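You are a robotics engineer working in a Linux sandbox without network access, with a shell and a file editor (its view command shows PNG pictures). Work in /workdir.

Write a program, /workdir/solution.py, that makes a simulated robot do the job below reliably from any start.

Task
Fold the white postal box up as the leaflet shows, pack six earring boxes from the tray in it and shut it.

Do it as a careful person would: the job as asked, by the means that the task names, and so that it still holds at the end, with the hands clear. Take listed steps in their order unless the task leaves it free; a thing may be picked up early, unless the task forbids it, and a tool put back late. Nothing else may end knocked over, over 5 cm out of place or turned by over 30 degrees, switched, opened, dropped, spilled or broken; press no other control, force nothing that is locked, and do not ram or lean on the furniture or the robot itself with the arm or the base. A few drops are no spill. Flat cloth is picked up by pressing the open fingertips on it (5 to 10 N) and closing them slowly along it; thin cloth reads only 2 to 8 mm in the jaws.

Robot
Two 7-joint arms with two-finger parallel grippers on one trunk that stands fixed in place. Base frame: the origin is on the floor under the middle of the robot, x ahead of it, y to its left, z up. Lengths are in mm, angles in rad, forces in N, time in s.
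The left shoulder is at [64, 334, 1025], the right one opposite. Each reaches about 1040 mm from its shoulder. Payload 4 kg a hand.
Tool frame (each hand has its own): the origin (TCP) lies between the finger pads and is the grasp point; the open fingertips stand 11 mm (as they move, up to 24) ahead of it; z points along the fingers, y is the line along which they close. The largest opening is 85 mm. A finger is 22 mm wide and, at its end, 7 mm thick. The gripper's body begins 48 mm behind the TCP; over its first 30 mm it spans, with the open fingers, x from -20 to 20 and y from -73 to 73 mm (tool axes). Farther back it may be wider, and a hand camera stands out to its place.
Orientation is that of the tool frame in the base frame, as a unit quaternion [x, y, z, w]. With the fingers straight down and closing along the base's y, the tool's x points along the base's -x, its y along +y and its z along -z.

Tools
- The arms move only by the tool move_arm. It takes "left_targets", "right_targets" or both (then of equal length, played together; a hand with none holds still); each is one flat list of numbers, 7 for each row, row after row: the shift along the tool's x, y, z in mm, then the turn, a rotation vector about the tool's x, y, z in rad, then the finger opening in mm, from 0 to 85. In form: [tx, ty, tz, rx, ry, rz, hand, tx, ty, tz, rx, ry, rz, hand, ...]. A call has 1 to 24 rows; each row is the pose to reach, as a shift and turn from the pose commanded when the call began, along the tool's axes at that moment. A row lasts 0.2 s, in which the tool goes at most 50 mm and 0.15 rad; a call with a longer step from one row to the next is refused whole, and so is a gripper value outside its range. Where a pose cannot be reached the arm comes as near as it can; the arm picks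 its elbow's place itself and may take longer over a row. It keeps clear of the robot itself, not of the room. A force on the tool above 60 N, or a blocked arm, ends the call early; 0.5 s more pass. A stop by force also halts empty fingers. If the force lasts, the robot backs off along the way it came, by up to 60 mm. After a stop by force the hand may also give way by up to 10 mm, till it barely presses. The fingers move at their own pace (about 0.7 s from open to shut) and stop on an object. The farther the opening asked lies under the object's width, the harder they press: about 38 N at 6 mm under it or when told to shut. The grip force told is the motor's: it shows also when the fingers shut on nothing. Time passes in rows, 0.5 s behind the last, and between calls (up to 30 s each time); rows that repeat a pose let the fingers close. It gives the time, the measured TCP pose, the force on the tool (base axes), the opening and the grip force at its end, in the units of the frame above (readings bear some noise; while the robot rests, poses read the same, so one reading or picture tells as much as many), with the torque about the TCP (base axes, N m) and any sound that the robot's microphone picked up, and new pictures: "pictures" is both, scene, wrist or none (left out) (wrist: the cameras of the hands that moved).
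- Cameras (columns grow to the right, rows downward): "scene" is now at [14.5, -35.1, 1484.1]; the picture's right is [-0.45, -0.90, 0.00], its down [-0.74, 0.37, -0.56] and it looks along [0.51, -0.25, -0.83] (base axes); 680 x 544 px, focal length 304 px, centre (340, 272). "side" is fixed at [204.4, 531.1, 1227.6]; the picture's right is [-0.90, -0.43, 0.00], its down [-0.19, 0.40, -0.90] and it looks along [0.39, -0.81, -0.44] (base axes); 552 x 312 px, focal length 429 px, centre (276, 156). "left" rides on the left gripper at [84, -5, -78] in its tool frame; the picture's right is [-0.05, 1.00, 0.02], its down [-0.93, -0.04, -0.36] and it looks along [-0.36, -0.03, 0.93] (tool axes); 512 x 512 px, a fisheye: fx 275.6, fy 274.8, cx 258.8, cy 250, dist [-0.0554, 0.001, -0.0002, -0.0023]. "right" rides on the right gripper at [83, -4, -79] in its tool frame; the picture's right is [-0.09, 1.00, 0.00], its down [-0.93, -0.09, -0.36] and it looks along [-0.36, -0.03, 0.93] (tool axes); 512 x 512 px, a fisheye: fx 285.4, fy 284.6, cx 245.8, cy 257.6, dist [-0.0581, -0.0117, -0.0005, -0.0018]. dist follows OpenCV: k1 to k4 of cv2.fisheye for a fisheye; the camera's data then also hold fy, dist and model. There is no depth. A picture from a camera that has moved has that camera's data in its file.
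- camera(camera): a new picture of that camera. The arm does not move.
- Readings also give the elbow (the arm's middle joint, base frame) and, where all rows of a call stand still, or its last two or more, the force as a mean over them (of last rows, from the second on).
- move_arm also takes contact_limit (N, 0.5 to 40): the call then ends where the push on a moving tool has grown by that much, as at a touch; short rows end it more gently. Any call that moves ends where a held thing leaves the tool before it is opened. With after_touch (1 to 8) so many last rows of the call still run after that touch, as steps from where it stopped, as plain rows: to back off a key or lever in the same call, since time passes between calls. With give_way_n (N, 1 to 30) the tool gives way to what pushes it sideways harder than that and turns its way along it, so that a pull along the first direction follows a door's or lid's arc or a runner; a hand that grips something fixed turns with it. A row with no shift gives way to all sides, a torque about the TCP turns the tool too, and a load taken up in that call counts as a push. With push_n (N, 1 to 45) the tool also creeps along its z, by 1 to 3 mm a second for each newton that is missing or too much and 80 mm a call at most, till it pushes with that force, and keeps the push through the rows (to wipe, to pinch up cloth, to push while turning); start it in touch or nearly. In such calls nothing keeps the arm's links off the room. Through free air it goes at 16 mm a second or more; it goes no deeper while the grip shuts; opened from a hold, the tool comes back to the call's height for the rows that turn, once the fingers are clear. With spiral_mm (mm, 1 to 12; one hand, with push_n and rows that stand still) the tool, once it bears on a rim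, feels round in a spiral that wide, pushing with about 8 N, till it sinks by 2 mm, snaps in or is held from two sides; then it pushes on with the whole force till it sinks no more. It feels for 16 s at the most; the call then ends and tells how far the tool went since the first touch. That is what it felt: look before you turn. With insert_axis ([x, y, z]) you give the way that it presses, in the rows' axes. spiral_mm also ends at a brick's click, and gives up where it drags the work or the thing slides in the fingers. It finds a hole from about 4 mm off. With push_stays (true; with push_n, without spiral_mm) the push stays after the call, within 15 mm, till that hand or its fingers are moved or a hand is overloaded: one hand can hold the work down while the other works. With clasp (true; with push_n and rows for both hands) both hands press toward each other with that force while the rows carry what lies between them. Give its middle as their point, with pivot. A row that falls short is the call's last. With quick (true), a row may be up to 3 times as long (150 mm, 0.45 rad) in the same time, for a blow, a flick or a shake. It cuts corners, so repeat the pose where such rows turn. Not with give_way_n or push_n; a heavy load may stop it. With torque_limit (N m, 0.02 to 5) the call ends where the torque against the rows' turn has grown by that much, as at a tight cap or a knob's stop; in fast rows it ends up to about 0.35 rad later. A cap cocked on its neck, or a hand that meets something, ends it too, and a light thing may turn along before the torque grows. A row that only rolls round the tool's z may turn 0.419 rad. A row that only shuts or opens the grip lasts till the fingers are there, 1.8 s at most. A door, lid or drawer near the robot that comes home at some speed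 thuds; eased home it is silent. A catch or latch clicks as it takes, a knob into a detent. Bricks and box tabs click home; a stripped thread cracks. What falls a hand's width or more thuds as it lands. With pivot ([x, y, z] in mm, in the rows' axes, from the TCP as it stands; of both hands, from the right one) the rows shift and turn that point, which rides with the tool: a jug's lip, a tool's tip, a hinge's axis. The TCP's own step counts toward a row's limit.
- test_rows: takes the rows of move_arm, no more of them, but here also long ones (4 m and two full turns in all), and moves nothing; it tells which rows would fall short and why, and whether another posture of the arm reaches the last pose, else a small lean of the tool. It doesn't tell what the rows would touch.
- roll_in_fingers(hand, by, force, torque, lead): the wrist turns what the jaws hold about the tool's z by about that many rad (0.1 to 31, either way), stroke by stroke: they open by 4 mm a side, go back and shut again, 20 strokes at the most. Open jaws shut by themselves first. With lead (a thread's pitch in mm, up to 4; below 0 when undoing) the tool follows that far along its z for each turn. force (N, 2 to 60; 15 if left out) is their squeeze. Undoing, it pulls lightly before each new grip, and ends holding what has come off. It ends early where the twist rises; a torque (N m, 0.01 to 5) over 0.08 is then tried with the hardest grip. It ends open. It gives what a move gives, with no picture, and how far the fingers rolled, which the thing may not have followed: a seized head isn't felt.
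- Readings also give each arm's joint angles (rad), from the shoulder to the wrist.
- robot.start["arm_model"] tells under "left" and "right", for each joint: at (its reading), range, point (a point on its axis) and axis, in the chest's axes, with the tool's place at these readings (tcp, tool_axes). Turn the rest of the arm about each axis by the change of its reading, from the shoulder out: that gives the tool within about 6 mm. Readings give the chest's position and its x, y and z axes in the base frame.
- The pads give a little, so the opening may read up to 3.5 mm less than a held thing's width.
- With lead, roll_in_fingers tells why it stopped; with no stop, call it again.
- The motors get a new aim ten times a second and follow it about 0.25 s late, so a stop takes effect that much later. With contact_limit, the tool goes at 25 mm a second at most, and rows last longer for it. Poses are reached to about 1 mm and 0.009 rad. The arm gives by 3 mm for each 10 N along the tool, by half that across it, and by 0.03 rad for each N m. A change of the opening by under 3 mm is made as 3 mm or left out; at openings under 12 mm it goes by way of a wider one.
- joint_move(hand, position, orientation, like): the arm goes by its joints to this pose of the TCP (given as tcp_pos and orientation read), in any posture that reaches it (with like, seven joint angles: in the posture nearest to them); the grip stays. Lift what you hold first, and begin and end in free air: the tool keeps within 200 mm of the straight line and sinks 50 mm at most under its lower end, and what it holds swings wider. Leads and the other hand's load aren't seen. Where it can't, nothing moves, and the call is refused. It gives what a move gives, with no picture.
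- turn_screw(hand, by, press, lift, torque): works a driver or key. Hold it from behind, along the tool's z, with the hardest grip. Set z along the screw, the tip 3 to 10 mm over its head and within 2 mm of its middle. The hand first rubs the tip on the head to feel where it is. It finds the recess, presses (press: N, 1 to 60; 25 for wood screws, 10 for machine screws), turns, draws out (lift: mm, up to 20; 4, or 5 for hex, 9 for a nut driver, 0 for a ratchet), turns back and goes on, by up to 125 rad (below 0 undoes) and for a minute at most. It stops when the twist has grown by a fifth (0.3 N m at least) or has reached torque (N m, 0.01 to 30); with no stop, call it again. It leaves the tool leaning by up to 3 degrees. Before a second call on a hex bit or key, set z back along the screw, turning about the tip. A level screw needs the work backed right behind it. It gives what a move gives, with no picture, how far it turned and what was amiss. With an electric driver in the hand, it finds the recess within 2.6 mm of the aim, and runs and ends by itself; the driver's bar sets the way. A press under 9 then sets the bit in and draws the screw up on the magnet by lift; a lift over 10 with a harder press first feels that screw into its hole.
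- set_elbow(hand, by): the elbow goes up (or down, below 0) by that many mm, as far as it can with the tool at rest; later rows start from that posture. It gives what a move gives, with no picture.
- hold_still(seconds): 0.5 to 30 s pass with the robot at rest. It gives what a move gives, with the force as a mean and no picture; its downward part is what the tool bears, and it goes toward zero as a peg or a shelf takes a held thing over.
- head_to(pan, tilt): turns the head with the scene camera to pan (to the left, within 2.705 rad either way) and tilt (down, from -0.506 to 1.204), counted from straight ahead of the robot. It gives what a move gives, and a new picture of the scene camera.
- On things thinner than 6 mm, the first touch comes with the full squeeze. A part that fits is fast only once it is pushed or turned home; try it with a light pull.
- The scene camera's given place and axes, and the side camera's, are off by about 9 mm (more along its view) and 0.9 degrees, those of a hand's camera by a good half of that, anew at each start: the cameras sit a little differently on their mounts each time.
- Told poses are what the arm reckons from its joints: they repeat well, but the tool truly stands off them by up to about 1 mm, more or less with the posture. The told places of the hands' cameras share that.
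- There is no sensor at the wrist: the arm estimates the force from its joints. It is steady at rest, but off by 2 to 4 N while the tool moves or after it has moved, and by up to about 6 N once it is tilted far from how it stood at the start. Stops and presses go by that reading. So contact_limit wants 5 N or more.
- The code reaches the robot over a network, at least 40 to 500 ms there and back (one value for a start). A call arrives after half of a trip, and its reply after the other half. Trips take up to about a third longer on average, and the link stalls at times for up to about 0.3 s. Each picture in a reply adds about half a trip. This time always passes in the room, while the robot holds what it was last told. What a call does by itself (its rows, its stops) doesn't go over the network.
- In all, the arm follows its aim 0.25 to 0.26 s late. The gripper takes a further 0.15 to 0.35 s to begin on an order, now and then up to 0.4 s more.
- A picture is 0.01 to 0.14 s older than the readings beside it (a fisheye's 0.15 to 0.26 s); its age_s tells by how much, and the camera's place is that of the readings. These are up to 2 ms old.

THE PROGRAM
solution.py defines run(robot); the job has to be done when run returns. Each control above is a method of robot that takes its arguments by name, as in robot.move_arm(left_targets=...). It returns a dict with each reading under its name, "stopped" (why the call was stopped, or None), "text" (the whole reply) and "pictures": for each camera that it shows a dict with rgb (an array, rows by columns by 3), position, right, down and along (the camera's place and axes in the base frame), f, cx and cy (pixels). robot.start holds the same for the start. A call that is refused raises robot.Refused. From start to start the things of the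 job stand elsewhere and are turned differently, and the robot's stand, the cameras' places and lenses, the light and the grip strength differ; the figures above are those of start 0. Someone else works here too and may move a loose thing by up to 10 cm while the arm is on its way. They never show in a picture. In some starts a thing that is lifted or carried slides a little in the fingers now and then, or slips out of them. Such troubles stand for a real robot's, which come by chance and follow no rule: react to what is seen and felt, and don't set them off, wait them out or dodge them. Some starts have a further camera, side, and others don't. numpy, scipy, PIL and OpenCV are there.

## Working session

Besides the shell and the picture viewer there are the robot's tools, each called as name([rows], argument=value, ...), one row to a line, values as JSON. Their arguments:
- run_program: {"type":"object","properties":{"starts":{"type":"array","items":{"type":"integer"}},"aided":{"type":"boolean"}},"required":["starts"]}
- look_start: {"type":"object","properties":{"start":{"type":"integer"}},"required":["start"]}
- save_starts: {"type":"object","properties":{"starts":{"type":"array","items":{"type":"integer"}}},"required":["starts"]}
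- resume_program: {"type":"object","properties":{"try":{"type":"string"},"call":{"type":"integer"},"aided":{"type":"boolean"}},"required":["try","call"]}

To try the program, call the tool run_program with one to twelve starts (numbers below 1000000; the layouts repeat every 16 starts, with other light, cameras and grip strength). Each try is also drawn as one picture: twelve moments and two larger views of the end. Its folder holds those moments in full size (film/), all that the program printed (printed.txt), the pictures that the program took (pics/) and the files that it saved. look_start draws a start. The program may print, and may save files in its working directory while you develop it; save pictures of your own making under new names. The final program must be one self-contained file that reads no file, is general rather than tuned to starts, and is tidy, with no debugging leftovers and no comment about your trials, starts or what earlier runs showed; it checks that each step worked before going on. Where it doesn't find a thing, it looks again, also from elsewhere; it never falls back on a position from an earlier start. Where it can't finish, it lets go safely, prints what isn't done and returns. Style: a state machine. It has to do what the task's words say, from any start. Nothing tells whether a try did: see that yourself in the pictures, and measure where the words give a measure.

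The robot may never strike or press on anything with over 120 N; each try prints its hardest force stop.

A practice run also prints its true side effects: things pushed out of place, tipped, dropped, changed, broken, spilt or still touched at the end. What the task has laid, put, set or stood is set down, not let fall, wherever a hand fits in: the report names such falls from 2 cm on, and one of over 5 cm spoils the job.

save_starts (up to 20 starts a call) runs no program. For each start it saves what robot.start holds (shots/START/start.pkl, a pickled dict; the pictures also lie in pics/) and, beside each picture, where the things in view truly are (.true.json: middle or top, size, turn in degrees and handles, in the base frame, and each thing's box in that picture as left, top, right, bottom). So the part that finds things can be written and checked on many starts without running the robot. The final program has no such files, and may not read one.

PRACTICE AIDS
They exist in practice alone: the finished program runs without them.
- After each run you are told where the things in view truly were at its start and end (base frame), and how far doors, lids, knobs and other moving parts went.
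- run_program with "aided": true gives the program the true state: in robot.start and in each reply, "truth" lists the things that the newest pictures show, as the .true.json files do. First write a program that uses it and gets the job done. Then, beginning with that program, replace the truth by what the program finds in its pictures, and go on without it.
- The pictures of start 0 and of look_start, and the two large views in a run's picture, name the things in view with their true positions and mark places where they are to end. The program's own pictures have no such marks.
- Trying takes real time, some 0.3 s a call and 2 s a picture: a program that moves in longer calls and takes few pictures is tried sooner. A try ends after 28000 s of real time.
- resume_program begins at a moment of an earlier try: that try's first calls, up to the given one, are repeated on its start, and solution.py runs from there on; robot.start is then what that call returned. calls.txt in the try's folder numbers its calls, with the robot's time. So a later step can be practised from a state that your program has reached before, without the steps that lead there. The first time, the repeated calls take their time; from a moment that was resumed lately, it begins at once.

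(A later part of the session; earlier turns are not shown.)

View /tmp/m.png

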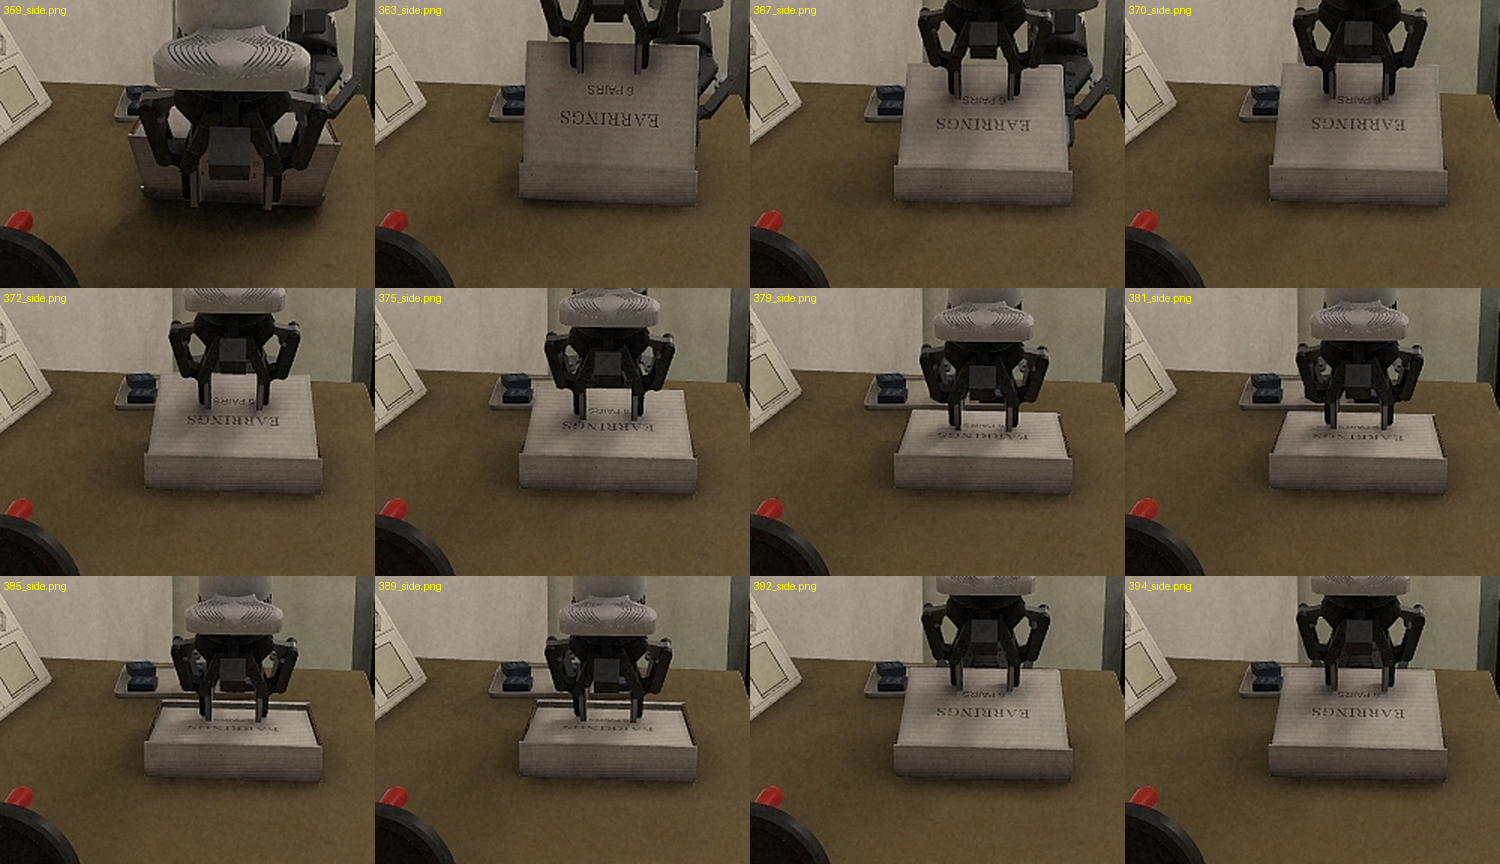

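```bash
cd /workdir/dev && ls -la && cat lib1.py
```

```text
total 104
drwxr-xr-x 2 agent agent  4096 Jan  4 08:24 .
drwxr-xr-x 7 agent agent  4096 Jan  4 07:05 ..
-rw-r--r-- 1 agent agent  1293 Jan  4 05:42 devlib.py
-rw-r--r-- 1 agent agent   894 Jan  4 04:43 e1.py
-rw-r--r-- 1 agent agent  1687 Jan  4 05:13 e2.py
-rw-r--r-- 1 agent agent  1185 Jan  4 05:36 e3.py
-rw-r--r-- 1 agent agent  1074 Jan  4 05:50 e4.py
-rw-r--r-- 1 agent agent   175 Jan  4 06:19 e5.py
-rw-r--r-- 1 agent agent   508 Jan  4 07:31 e6.py
-rw-r--r-- 1 agent agent    77 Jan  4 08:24 e7.py
-rwxr-xr-x 1 agent agent   315 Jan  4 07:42 last.sh
-rw-r--r-- 1 agent agent  3534 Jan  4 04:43 lib0.py
-rw-r--r-- 1 agent agent  5518 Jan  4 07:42 lib1.py
-rw-r--r-- 1 agent agent 15622 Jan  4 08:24 lib2.py
-rw-r--r-- 1 agent agent  1048 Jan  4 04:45 mont.py
-rw-r--r-- 1 agent agent   611 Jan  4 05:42 p0_head.py
-rw-r--r-- 1 agent agent  5574 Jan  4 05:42 p1_model.py
-rw-r--r-- 1 agent agent  7843 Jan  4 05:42 p2_vision.py
-rw-r--r-- 1 agent agent  1320 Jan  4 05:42 t1.py
-rw-r--r-- 1 agent agent   976 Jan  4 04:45 vis0.py
import math
import numpy as np
import cv2
from scipy.spatial.transform import Rotation as Rot
np.set_printoptions(suppress=True, precision=2, linewidth=200)

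_print = print
def print(*a):
    with open('log.txt', 'a') as f: _print(*a, file=f)

def unit(v):
    v = np.asarray(v, float)
    return v / np.linalg.norm(v)

def rot(axis, deg):
    return Rot.from_rotvec(unit(axis) * math.radians(deg)).as_matrix()

X, Y, Z = np.eye(3)
FLIP = np.diag([1., -1., -1.])
HANDS = ('left', 'right')

def reach(g):
    return math.sqrt(57.5 ** 2 - (37 - (85 - g) / 2) ** 2) - 33.

def ori(az, lx, ly):
    """camera azimuth, lean of the hand's body toward x and y (degrees)"""
    return Rot.from_rotvec(np.radians([-ly, lx, 0.])).as_matrix() @ rot(Z, az) @ FLIP

def unori(R, near):
    up = -R[:, 2]
    h = math.hypot(up[0], up[1])
    l = math.degrees(math.atan2(h, up[2])) * up[:2] / max(h, 1e-9)
    x = Rot.from_rotvec(np.radians([-l[1], l[0], 0.])).as_matrix().T @ R[:, 0]
    az = math.degrees(math.atan2(x[1], x[0]))
    return az + 360 * round((near - az) / 360), l[0], l[1]

# a pose is [x, y, z, az, lx, ly, gap]; xyz is the middle between the finger ends
def tcp(q):
    R = ori(*q[3:6])
    return np.array(q[:3], float) - R[:, 2] * reach(q[6]), R

class Arms:
    def __init__(s, robot):
        s.r = robot
        s.last = robot.start
        s.q = {}
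        for h in HANDS:
            j = s.last[h + '_joint angles']
            p = s.last[h + '_tcp_pos']
            near = math.degrees(math.atan2(p[1] - (334 if h == 'left' else -334), p[0] - 64) + (-j[6] if h == 'left' else j[6]))
            s.q[h] = np.array([0, 0, 0, near, 0, 0, min(85., s.last[h + '_finger_gap'])])
            s.sync(h)
        s.n = 0
    def meas(s, h):
        R = Rot.from_quat(s.last[h + '_orientation']).as_matrix()
        g = s.q[h][6]
        return np.r_[np.array(s.last[h + '_tcp_pos']) + R[:, 2] * reach(g), unori(R, s.q[h][3]), g]
    def force(s, h):
        return np.array(s.last[h + '_ft_force'], float)
    def sync(s, h):
        s.q[h] = s.meas(h)
    def rows(s, paths, **kw):
        a = {}
        for h, path in paths.items():
            flat = []
            p0, R0 = tcp(s.q[h])
            for q in path:
                p, R = tcp(q)
                flat += list(R0.T @ (p - p0)) + list(Rot.from_matrix(R0.T @ R).as_rotvec()) + [q[6]]
            a[h + '_targets'] = [float(v) for v in flat]
        kw.setdefault('pictures', 'none')
        s.last = s.r.move_arm(**a, **kw)
        s.n += 1
        for h, path in paths.items():
            s.q[h] = np.array(path[-1], float)
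            if s.last['stopped'] or 'push_n' in kw or np.linalg.norm((s.meas(h) - s.q[h])[:3]) > 15:
                s.sync(h)
        
        extra = [l for l in s.last['text'].split('\n') if not l.startswith(('time', 'left_', 'right_', 'chest', 'head', 'left joints', 'right joints'))]
        extra = [e for e in extra if 'changed by as much' not in e and 'stops so far' not in e]
        if extra: print('   note:', [e[:150] for e in extra])
        return s.last
    def go(s, left=None, right=None, step=45., turn=0.14, **kw):
        ways = {h: np.atleast_2d(np.array(w, float)) for h, w in (('left', left), ('right', right)) if w is not None}
        cur = {h: s.q[h] for h in ways}
        paths = {h: [] for h in ways}
        for i in range(max(len(w) for w in ways.values())):
            nxt = {h: w[min(i, len(w) - 1)] for h, w in ways.items()}
            n = 1
            for h in ways:
                d = nxt[h] - cur[h]
                ang = math.radians(np.linalg.norm(d[3:6]))
                n = max(n, math.ceil((np.linalg.norm(d[:3]) + 25 * ang + abs(reach(nxt[h][6]) - reach(cur[h][6]))) / step), math.ceil(ang / turn))
            for h in ways:
                paths[h] += [cur[h] + (nxt[h] - cur[h]) * k / n for k in range(1, n + 1)]
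            cur = nxt
        n = len(next(iter(paths.values())))
        pics = kw.pop('pictures', 'none')
        i = 0
        while i < n:
            r = s.rows({h: p[i:i + 24] for h, p in paths.items()}, pictures=pics if i + 24 >= n else 'none', **kw)
            if not r['stopped']:
                i += 24
            elif 'left the tool' in r['stopped']:
                h = next(iter(paths))
                i += 1 + int(np.argmin([np.linalg.norm(q[:6] - s.q[h][:6]) for q in paths[h][i:i + 24]]))
            else:
                break
        return s.last
    def by(s, h, d, **kw):
        q = s.q[h].copy(); q[:len(d)] += d
        return s.go(**{h: q}, **kw)
    def show(s, tag='', hs=HANDS):
        t = f'[{s.n}] {tag} t={s.last["time"]}'
        for h in HANDS:
            if h[0] not in [k[0] for k in hs]: continue
            m = s.meas(h)
            t += f' | {h[0]} {m[:3].round(1)} e={(m - s.q[h])[:3].round(1)} f={s.force(h).round(1)} g={s.last[h + "_finger_gap"]}'
        print(t)
    def box(s):
        t = [t for t in s.last['truth'] if t['name'] == 'white postal box'][0]
        return t['centre'][0], t['centre'][1], t['foot_top_z'][0], t['yaw'] + 90
    def angles(s):
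        return {t['name'][17:]: t['now'] for t in s.last.get('truth', []) if 'now' in t and t['name'].startswith('white')}
    def truth(s, *keys):
        T = [t for t in s.last.get('truth', []) if t['name'] == 'white postal box']
        print('      ', *[f"{t['centre']} {t['yaw'] + 90} {t['tilt']}" for t in T], ' '.join(''.join(w[0] for w in k.split()) + f'={v}' for k, v in sorted(s.angles().items()) if abs(v) > 0.3), s.last.get('sound') or '')
```

```bash
cd /workdir/dev && cat lib2.py; cat e7.py; cat last.sh
```

```text
def rad(a): return math.radians(a)
def sin(a): return math.sin(math.radians(a))
def cos(a): return math.cos(math.radians(a))
OTHER = {'left': 'right', 'right': 'left'}

class W:
    def __init__(s, robot):
        s.r, s.A = robot, Arms(robot)
        s.z = None
    def locate(s):
        s.x, s.y, z, s.yaw = s.A.box()
        if s.z is None: s.z = z + 0.1
    def P(s, h, u, v, w, az, lu=0, lv=0, gap=0):
        R = rot(Z, s.yaw)[:2, :2]
        p = np.array([s.x, s.y]) + R @ [u, v]
        mid = math.degrees(math.atan2(p[1] - (334 if h == 'left' else -334), p[0] - 64))
        a = az + s.yaw
        a += 360 * round((mid - a) / 360)
        return np.r_[p, s.z + w, a, R @ [lu, lv], gap]
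    def go(s, h, way, **kw):
        return s.A.go(**{h: way}, **kw)
    def exact(s, h, q):
        s.go(h, q)
        if np.linalg.norm((s.A.meas(h) - q)[:3]) > 0.7:
            s.A.sync(h); s.go(h, q)
    def rise(s, h, w=130):
        q = s.A.q[h].copy(); q[2] = max(q[2], s.z + w)
        s.go(h, q); s.A.sync(h)
    def to(s, h, q, w=130):
        a, b = s.A.q[h].copy(), np.array(q)
        a[2] = max(a[2], s.z + w); b[2] = max(b[2], s.z + w)
        s.go(h, [a, b]); s.A.sync(h); s.exact(h, q)
    def park(s, h, az=None):
        q = s.A.q[h].copy(); sg = 1 if h == 'left' else -1
        s.rise(h)
        s.go(h, [s.x, s.y + sg * 230, s.z + 200, q[3] if az is None else az, 0, 0, q[6]]); s.A.sync(h)
    def hold(s, h, u, v, az, lean=15, n=35):
        s.to(h, s.P(h, u, v, 3 + 11 * sin(lean) + 6, az, lean * cos(az), lean * sin(az)))
        f0 = s.A.force(h)
        s.A.by(h, [0, 0, -20], contact_limit=6)
        s.go(h, [s.A.q[h]] * 5, push_n=n, push_stays=True); s.log('hold', h)
        q = s.A.q[h].copy(); q[:2] += (s.A.force(h) - f0)[:2] / 1.8
        s.go(h, [q] * 5, push_n=n, push_stays=True); s.log('hold', h)
    def log(s, tag, h, pic=None):
        if pic: s.A.last = {**s.A.last, **s.r.camera(camera=pic)}
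        s.A.show(tag, h[0]); s.A.truth()
    def flap_pose(s, h, hinge, out, gap=50):
        def F(d, w):
            return s.P(h, hinge[0] + (d + 11) * cos(out), hinge[1] + (d + 11) * sin(out), w, out, 0, 0, gap)
        def P(a, r, pre=0, up=0):
            return F(r * cos(a) + 1.5 * sin(a) - pre, 1.5 + r * sin(a) - 1.5 * cos(a) + up)
        return F, P
    def lift(s, h, hinge, out, L, gap=50, pre=10, upto=(30, 45, 60)):
        F, P = s.flap_pose(h, hinge, out, gap)
        d = np.array([cos(out + s.yaw), sin(out + s.yaw)])
        def arc(a): return P(a, L, pre * cos(a), -0.6 * pre * sin(a))
        s.to(h, F(L + 6, 7))
        s.go(h, [F(L + 5, -2), F(L - 5, -2)], step=4); s.log('edge', h)
        off = (s.A.meas(h) - P(0, L))[:2] @ d
        s.x += off * d[0]; s.y += off * d[1]
        a = math.degrees(math.asin(12 / L))
        s.go(h, [F(L - pre, -2)] * 2 + [arc(a / 2), arc(a), arc(a), arc(a / 2), F(L + 4, 5)], step=4); s.log('first', h)
        def arc(a): return P(a, L, np.interp(a, [10, 25], [pre, 0.7 * pre]) * cos(a), -4 * sin(a))
        s.go(h, [F(L + 4, -1), F(L - pre, -1), F(L - pre, -1)] + [arc(a) for a in (10, 20, 30, 45, 60)], step=4 + L / 30); s.log('lift', h)
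        return F, P
    def side(s, h, sg, top=130, wait=30):
        s.hold(OTHER[h], 0, -40 * sg, -90 * sg)
        F, P = s.lift(h, (0, 91.5 * sg), 90 * sg, 37)
        s.go(h, [P(75, 37, 2, -8), P(90, 28, 2)] + [P(a, 28, 2 * sin(a), -1.5) for a in np.linspace(105, top, 5)], step=5); s.log('top', h)
        s.A.last = s.r.hold_still(seconds=wait)
        s.go(h, [P(130, 28), P(105, 28), P(90, 28), P(90, 28, -25)], step=10); s.log('rest', h)
    def ear(s, h, su, sv, top=160, side=80, start=-40, wait=12):
        """su: -1 front, +1 back; sv: +1 left"""
        def P(a, r=32, back=0):
            along = np.array([su * cos(a), -sv * sin(a)]); n = np.array([su * sin(a), sv * cos(a)])
            w = 14
            hv = 91.5 + ((w if a > 90 else 30) - 1.5) * cos(side) / sin(side)
            corner = np.array([7 * np.tanh(4 * n[0]), 11 * np.tanh(4 * n[1])])
            p = np.array([66 * su, sv * hv]) + r * along + (1.5 + back) * n + corner
            return s.P(h, p[0], p[1], w, 90 * sv)
        s.to(h, P(start, back=10), w=70)
        s.go(h, [P(a, np.interp(a, [60, 110], [38, 26])) for a in range(start, top + 1, 10)], step=10); s.log('ear top', h)
        s.A.last = s.r.hold_still(seconds=wait)
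        s.go(h, [P(a, back=3) for a in range(top - 20, 50, -20)], step=20); s.log('ear rest', h)
        s.rise(h, 70)
    def nudge(s, h, sg, to=95):
        F, P = s.flap_pose(h, (0, 91.5 * sg), 90 * sg, 0)
        s.to(h, P(70, 28, -5), w=70)
        s.go(h, [P(to, 28)] * 2, step=5); s.log('nudge', h)
        s.go(h, P(70, 28, -5)); s.log('nudged', h)
        s.rise(h, 70)
    def carry(s, h, sg, x, y, yaw):
        az = 0
        s.to(h, s.P(h, 0, sg * 94, 12, az, gap=40), w=70)
        s.go(h, s.P(h, 0, sg * 91.5, 12, az, gap=0), step=100)
        s.go(h, [s.A.q[h]] * 4); s.log('pinched', h)
        way = []
        s.x, s.y = x, y
        for s.yaw in np.linspace(s.yaw, yaw, 10): way.append(s.P(h, 0, sg * 91.5, 12, az, gap=0))
        s.go(h, way, step=20, turn=0.1); s.log('carried', h)
        s.go(h, [s.P(h, 0, sg * 91.5, 12, az, gap=40)] * 4); s.rise(h, 70); s.log('let go', h)
    def roll_pose(s, h, out, az, hinge_u):
        """outer pad corner at (d_o, w_o), inner pad corner at (d_i, w_i); d outward"""
        def Q(o, i):
            o, i = np.array(o, float), np.array(i, float)
            gap = np.linalg.norm(i - o); tilt = math.degrees(math.atan2(i[1] - o[1], o[0] - i[0]))
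            m = (o + i) / 2
            return s.P(h, hinge_u + m[0] * cos(out), 0, m[1], az, tilt * cos(out), 0, gap)
        return Q
    def front(s, h):
        s.hold(OTHER[h], 50, 0, 0, 20)
        F, P = s.lift(h, (-69, 0), 180, 79.2, gap=40, pre=6.5, upto=(20, 30, 45, 60))
        s.go(h, [P(75, 78.5, 2, -10), P(88, 62, 2)], step=6); s.log('top', h, 'side')
        s.go(h, [P(70, 78.5, 0, -20), P(45, 78.5, -15, -10)], step=10); s.log('rest', h)
    def roll(s, h):
        Q = s.roll_pose(h, 180, -90 if h == 'right' else 90, -69)
        def tilted(i, gap, tilt):
            return Q((i[0] + gap * cos(tilt), i[1] - gap * sin(tilt)), i)
        def R(a, tilt, r=24, press=0):
            top = np.array([-6 * sin(a / 2), 38.5 + 6 * cos(a / 2)])
            i = top + r * np.array([-sin(a), cos(a)]) + (1.5 - press) * np.array([cos(a), sin(a)])
            gap = (1.5 - i[0]) / cos(tilt)
            return tilted(i, gap, tilt)
        s.to(h, tilted((70, 48), 40, 50), w=100); s.log('pre', h, 'side')
        s.go(h, [tilted((40, 58), 40, 50), tilted((5, 62), 40, 50)], step=8); s.log('up', h, 'side')
        for a, t in ((30, 50), (60, 50), (90, 35), (120, 20), (150, 8), (170, 0), (180, 0)):
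            q = R(a, t) if a > 30 else tilted((-10, 62), 40, 50)
            s.go(h, q, step=5); s.go(h, [q] * 2); s.log(f'roll {a}', h, 'side')
        q[6] = 0
        s.go(h, [q] * 5); s.log('shut', h, 'side')
        q[6] = 30
        s.go(h, [q] * 5); s.log('open', h, 'side')
        s.rise(h, 90); s.log('up', h, 'side')
    def chain(s, b, c1, c2, r, off=0):
        p = np.array([0, 1.5]); a = 0
        for L, t in ((37, b), (6, c1), (r, c2)):
            a += t; p = p + L * np.array([cos(a), sin(a)])
        return p + off * np.array([sin(a), -cos(a)])
    def curl(s, h, wait=20):
        az = -90 if h == 'right' else 90
        def G(b, c1, c2, r, gap, off=0):
            d, w = s.chain(b, c1, c2, r, off)
            return s.P(h, -69 - d, 0, w, az, -(90 - b - c1 - c2), 0, gap)
        s.to(h, G(44, 2, 2, 55, 30), w=100)
        s.go(h, G(44, 2, 2, 5, 30), step=15); s.log('straddle', h, 'side')
        s.go(h, [G(44, 2, 2, 5, 0)] * 2, step=100); s.go(h, [s.A.q[h]] * 3); s.log('pinch', h, 'side')
        s.go(h, [G(44 - 30 * t, min(12, 2 + 50 * t), 2 + 88 * t, 5, 0) for t in np.linspace(0.1, 1, 10)], step=8, turn=0.08); s.log('curled', h, 'side')
        s.A.last = s.r.hold_still(seconds=wait); s.log('held', h)
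        s.go(h, [G(14 + 22 * t, 12 - 10 * t, 90 - 35 * t, 5, 0) for t in np.linspace(0.25, 1, 4)], step=8, turn=0.08); s.log('eased', h)
        s.go(h, [G(36, 2, 55, 5, 25)] * 4); s.go(h, G(36, 2, 55, 55, 25)); s.A.sync(h); s.log('off', h, 'side')
    def roll(s, h):
        Q = s.roll_pose(h, 180, -90 if h == 'right' else 90, -69)
        def R(b, c1, c2, tilt, r=24, press=0, gap=None):
            i = s.chain(b, c1, c2, r, 1.5 - press)
            gap = gap or (2 - i[0]) / cos(tilt)
            return Q((i[0] + gap * cos(tilt), i[1] - gap * sin(tilt)), i)
        s.to(h, R(36, 0, 55, 30, press=-18, gap=33), w=90); s.log('pre', h, 'side')
        for q in (R(60, 4, 66, 30, gap=33), R(78, 9, 78, 30, gap=33), R(87, 13, 85, 30, gap=33), R(88, 40, 86, 20, press=2), R(88, 60, 88, 10, press=2), R(89, 75, 89, 4, press=2), R(90, 90, 90, 0)):
            s.go(h, q, step=5); s.go(h, [q] * 2); s.log(f'roll', h, 'side')
        q[6] = 0
        s.go(h, [q] * 5); s.log('shut', h, 'side')
        q[6] = 30
        s.go(h, [q] * 5); s.log('open', h, 'side')
        s.rise(h, 90); s.log('up', h, 'side')
    def roll(s, h):
        Q = s.roll_pose(h, 180, -90 if h == 'right' else 90, -69)
        def R(b, c1, c2, tilt, r=27, press=0, gap=None):
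            i = s.chain(b, c1, c2, r, 1.5 - press)
            if 180 - b - c1 - c2 > tilt: i = i + 7 * np.array([cos(tilt), -sin(tilt)])
            gap = gap or (2.5 - i[0]) / cos(tilt)
            return Q((i[0] + gap * cos(tilt), i[1] - gap * sin(tilt)), i)
        s.to(h, R(42, 1, 1, 30, 36, press=-14, gap=38), w=90); s.log('pre', h, 'right')
        for q in (R(60, 6, 4, 30, 30, gap=38), R(78, 10, 6, 30, gap=38), R(91, 14, 8, 30, gap=38), R(91, 40, 10, 30, press=2, gap=38), R(91, 65, 10, 25, press=2, gap=38),
                  R(91, 90, 12, 20, press=2), R(91, 91, 35, 15, press=2), R(91, 95, 50, 5, 30, press=1), Q((2.5, 3), (-24.5, 3)), Q((2, 3), (-17, 3)), Q((2, 3), (-12, 3)), Q((1.5, 3), (-7.5, 3))):
            s.go(h, q, step=5); s.go(h, [q] * 2); s.log(f'roll', h, 'right')
        q[6] = 0
        s.go(h, [q] * 5); s.log('shut', h, 'right')
        q[6] = 30
        s.go(h, [q] * 5); s.log('open', h, 'right')
        s.rise(h, 90); s.log('up', h, 'right')
    def grab(s, h):
        s.to(h, s.P(h, -66, 0, 12, -90, gap=30), w=80)
        s.go(h, [s.P(h, -66, 0, 12, -90)] * 6, step=100); s.log('grab', h)
    def ungrab(s, h):
        s.go(h, [s.P(h, -66, 0, 12, -90, gap=30)] * 5, step=100); s.rise(h, 100)
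    def back(s, h):
        F, P = s.lift(h, (69, 0), 0, 195, gap=40, pre=4)
        s.go(h, [P(75, 193, 2, -10), P(90, 175, 0), P(103, 175, 2)], step=12); s.log('top', h, 'side')
        s.A.last = s.r.hold_still(seconds=2)
        s.go(h, [P(90, 175), P(75, 193, 0, -15), P(60, 193, -5, -12), P(45, 195, -20, -5)], step=20); s.log('rest', h, 'side')
        s.rise(h, 220)
    def lid_way(s, h, v, az, lu, lv, r=85):
        return [s.P(h, 69 + r * cos(a) - 8 * sin(a), v, 3 + 6 + r * sin(a), az, lu, lv) for a in (65, 55, 45, 35, 25, 15, 7, 2)]
    def flap(s, h, hinge, out, v, az, lu, lv, top=170, pre=11):
        o = OTHER[h]
        way = s.lid_way(o, v, az, lu, lv)
        s.to(o, way[0], w=120); s.go(o, way, step=10); s.log('tipped', o, 'side')
        f0 = s.A.force(o)
        s.A.by(o, [0, 0, -20], contact_limit=6)
        s.go(o, [s.A.q[o]] * 5, push_n=40, push_stays=True)
        q = s.A.q[o].copy(); q[:2] += (s.A.force(o) - f0)[:2] / 1.8
        s.go(o, [q] * 5, push_n=40, push_stays=True); s.log('hold', o, 'scene')
        T = [t for t in s.A.last['truth'] if t['name'] == 'white postal box'][0]
        d = np.array([cos(s.yaw), sin(s.yaw)])
        s.x, s.y = np.array(T['centre'][:2]) - 69 * (1 - cos(T['tilt'])) * d; print('lid frame', s.x, s.y, T)
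        F, P = s.lift(h, hinge, out, 29, gap=40, pre=pre)
        s.go(h, [P(75, 29, 2, -6), P(90, 22, 2)] + [P(a, 22, 2 * sin(a), 2 * cos(a)) for a in np.linspace(105, top, 6)], step=5); s.log('top', h, 'side')
        s.A.last = s.r.hold_still(seconds=12); s.log('held', h)
        s.go(h, [P(140, 22), P(120, 22), P(100, 22), P(90, 22, -20)], step=10); s.log('rest', h)
        s.rise(h, 200); s.go(h, s.P(h, 300, 0, 200, out, gap=40)); s.A.sync(h)
        s.go(o, s.lid_way(o, v, az, lu, lv)[::-1], step=10); s.A.sync(o); s.log('back', o, 'scene')
        s.go(o, s.P(o, 20, 0, 120, az, -15)); s.locate()
    def corner(s, h, p, lean, az=0, gap=40, v=0):
        """the finger's front lower corner at p = (u, w)"""
        return s.P(h, p[0] + 11 * cos(lean), v, p[1] - 11 * sin(lean), az, lean, 0, gap)
    def back(s, h):
        o = OTHER[h]
        def tilt(p, t): return np.array([-70.5, 0]) + rot(Z, t)[:2, :2] @ (np.array(p, float) + [70.5, 0]) + [0, t / 8]
        def H(t):
            u, w = tilt((-66, 12), t)
            return s.P(o, u, 0, w, -90, -t)
        def T(t, a, lean, off=0, under=16):
            p = tilt((69 + 195 * cos(a) + 1.5 * sin(a), 1.5 + 195 * sin(a) - 1.5 * cos(a)), t)
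            return s.corner(h, p - under * np.array([sin(lean), cos(lean)]) + off * np.array([cos(lean), -sin(lean)]), lean)
        s.to(h, T(24, 0, 30, 45), w=130)
        s.go(o, [H(t) for t in (6, 12, 18, 24)], turn=0.05); s.log('tilted', o, 'side')
        s.go(h, T(24, 0, 30, 4), step=10)
        K = np.linspace(0.125, 1, 8)
        s.A.go(**{o: [H(24 * (1 - k)) for k in K], h: [T(24 * (1 - k), 46 * k, 30 - 8 * k) for k in K]}, turn=0.04); s.log('level', h, 'side')
        s.go(h, [T(0, a, 20) for a in (55, 65, 75, 85, 95, 103)], step=12); s.log('top', h, 'side')
        s.A.last = s.r.hold_still(seconds=2)
        s.go(h, [T(0, a, 20) for a in (90, 75, 60, 45, 38)] + [T(0, 38, 20, 20)], step=20); s.log('rest', h, 'side')
        s.rise(h, 220)
    def close(s, h):
        o = OTHER[h]
        def S(gap, back=0): return s.P(o, -22 - back * sin(45), 91.5, 29 + back * cos(45), 0, -45, 0, gap)
        s.to(o, S(25, 60), w=130); s.go(o, S(25), step=15); s.go(o, [S(0)] * 5, step=100); s.log('side grab', o)
        s.A.by(o, [0, 0, -3])
        def L(b, e, r, lean=20, off=0):
            p = np.array([69 + 37 * cos(b), 1.5 + 37 * sin(b)]) + r * np.array([-cos(e), sin(e)]) + (1.5 + off) * np.array([sin(e), cos(e)])
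            return s.corner(h, p, lean, gap=50)
        s.to(h, L(38, 140, 112, off=25), w=200); s.log('pre', h, 'side')
        for q in (L(65, 110, 112), L(90, 80, 110), L(90, 60, 100), L(90, 44, 95)):
            s.go(h, q, step=8); s.log('close', h, 'side')
        s.go(o, [S(20)] * 4 + [S(20, 70)], step=20)
        def B(u, w): return s.P(o, u - 11 * cos(40), 0, w - 11 * sin(40), 0, -40, 0, 50)
        s.A.sync(o); s.go(o, [B(-90, 60), B(-78, 20), B(-71, 20)], step=20); s.log('backstop', o, 'side')
        for q in (L(82, 25, 90), L(78, 16, 90), L(78, 11, 90), L(78, 7, 90), L(92, 6, 90), L(93, 3, 90), L(93, 0, 90), L(93, 0, 90, off=-4), L(93, 0, 90, off=-8)):
            s.go(h, q, step=5); s.log('close', h, 'side')
        s.go(h, L(93, 0, 90, off=40), step=5); s.log('off', h, 'side')
        s.A.last = s.r.hold_still(seconds=10); s.log('off', h, 'side')
    def untip(s, h):
        T = [t for t in s.A.last['truth'] if t['name'] == 'white postal box'][0]
        s.locate(); s.z = 737.1
        d = np.array([cos(s.yaw), sin(s.yaw)])
        s.x, s.y = np.array(T['centre'][:2]) - 69 * (1 - cos(T['tilt'])) * d
        way = [s.P(h, 69 - 60 * cos(a) + 8 * sin(a), 0, 3 + 3 + 60 * sin(a), -90, 0.2 * a) for a in (60, 50, 40, 30, 20, 10, 0, -4)]
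        s.to(h, way[0], w=170); s.go(h, way, step=6); s.log('untipped', h, 'side')
        s.rise(h, 150); s.log('free', h, 'scene'); s.locate()
def run(robot):
    w = W(robot); A = w.A
    w.locate()
    w.close('left')
#!/bin/bash
cd /workdir/runs; d=${2:-$(ls -d [0-9]* | tail -1)}; echo $d; grep -v "force on the tool changed" $d/log.txt | python3 -c "
import sys,re
t=sys.stdin.read().replace('\n       ',' || ')
t=re.sub(r'\.0\b','',t); t=re.sub(r'\[ +','[',t); t=re.sub(r' +',' ',t)
for l in t.split('\n'): print(l[:${1:-220}])"
```

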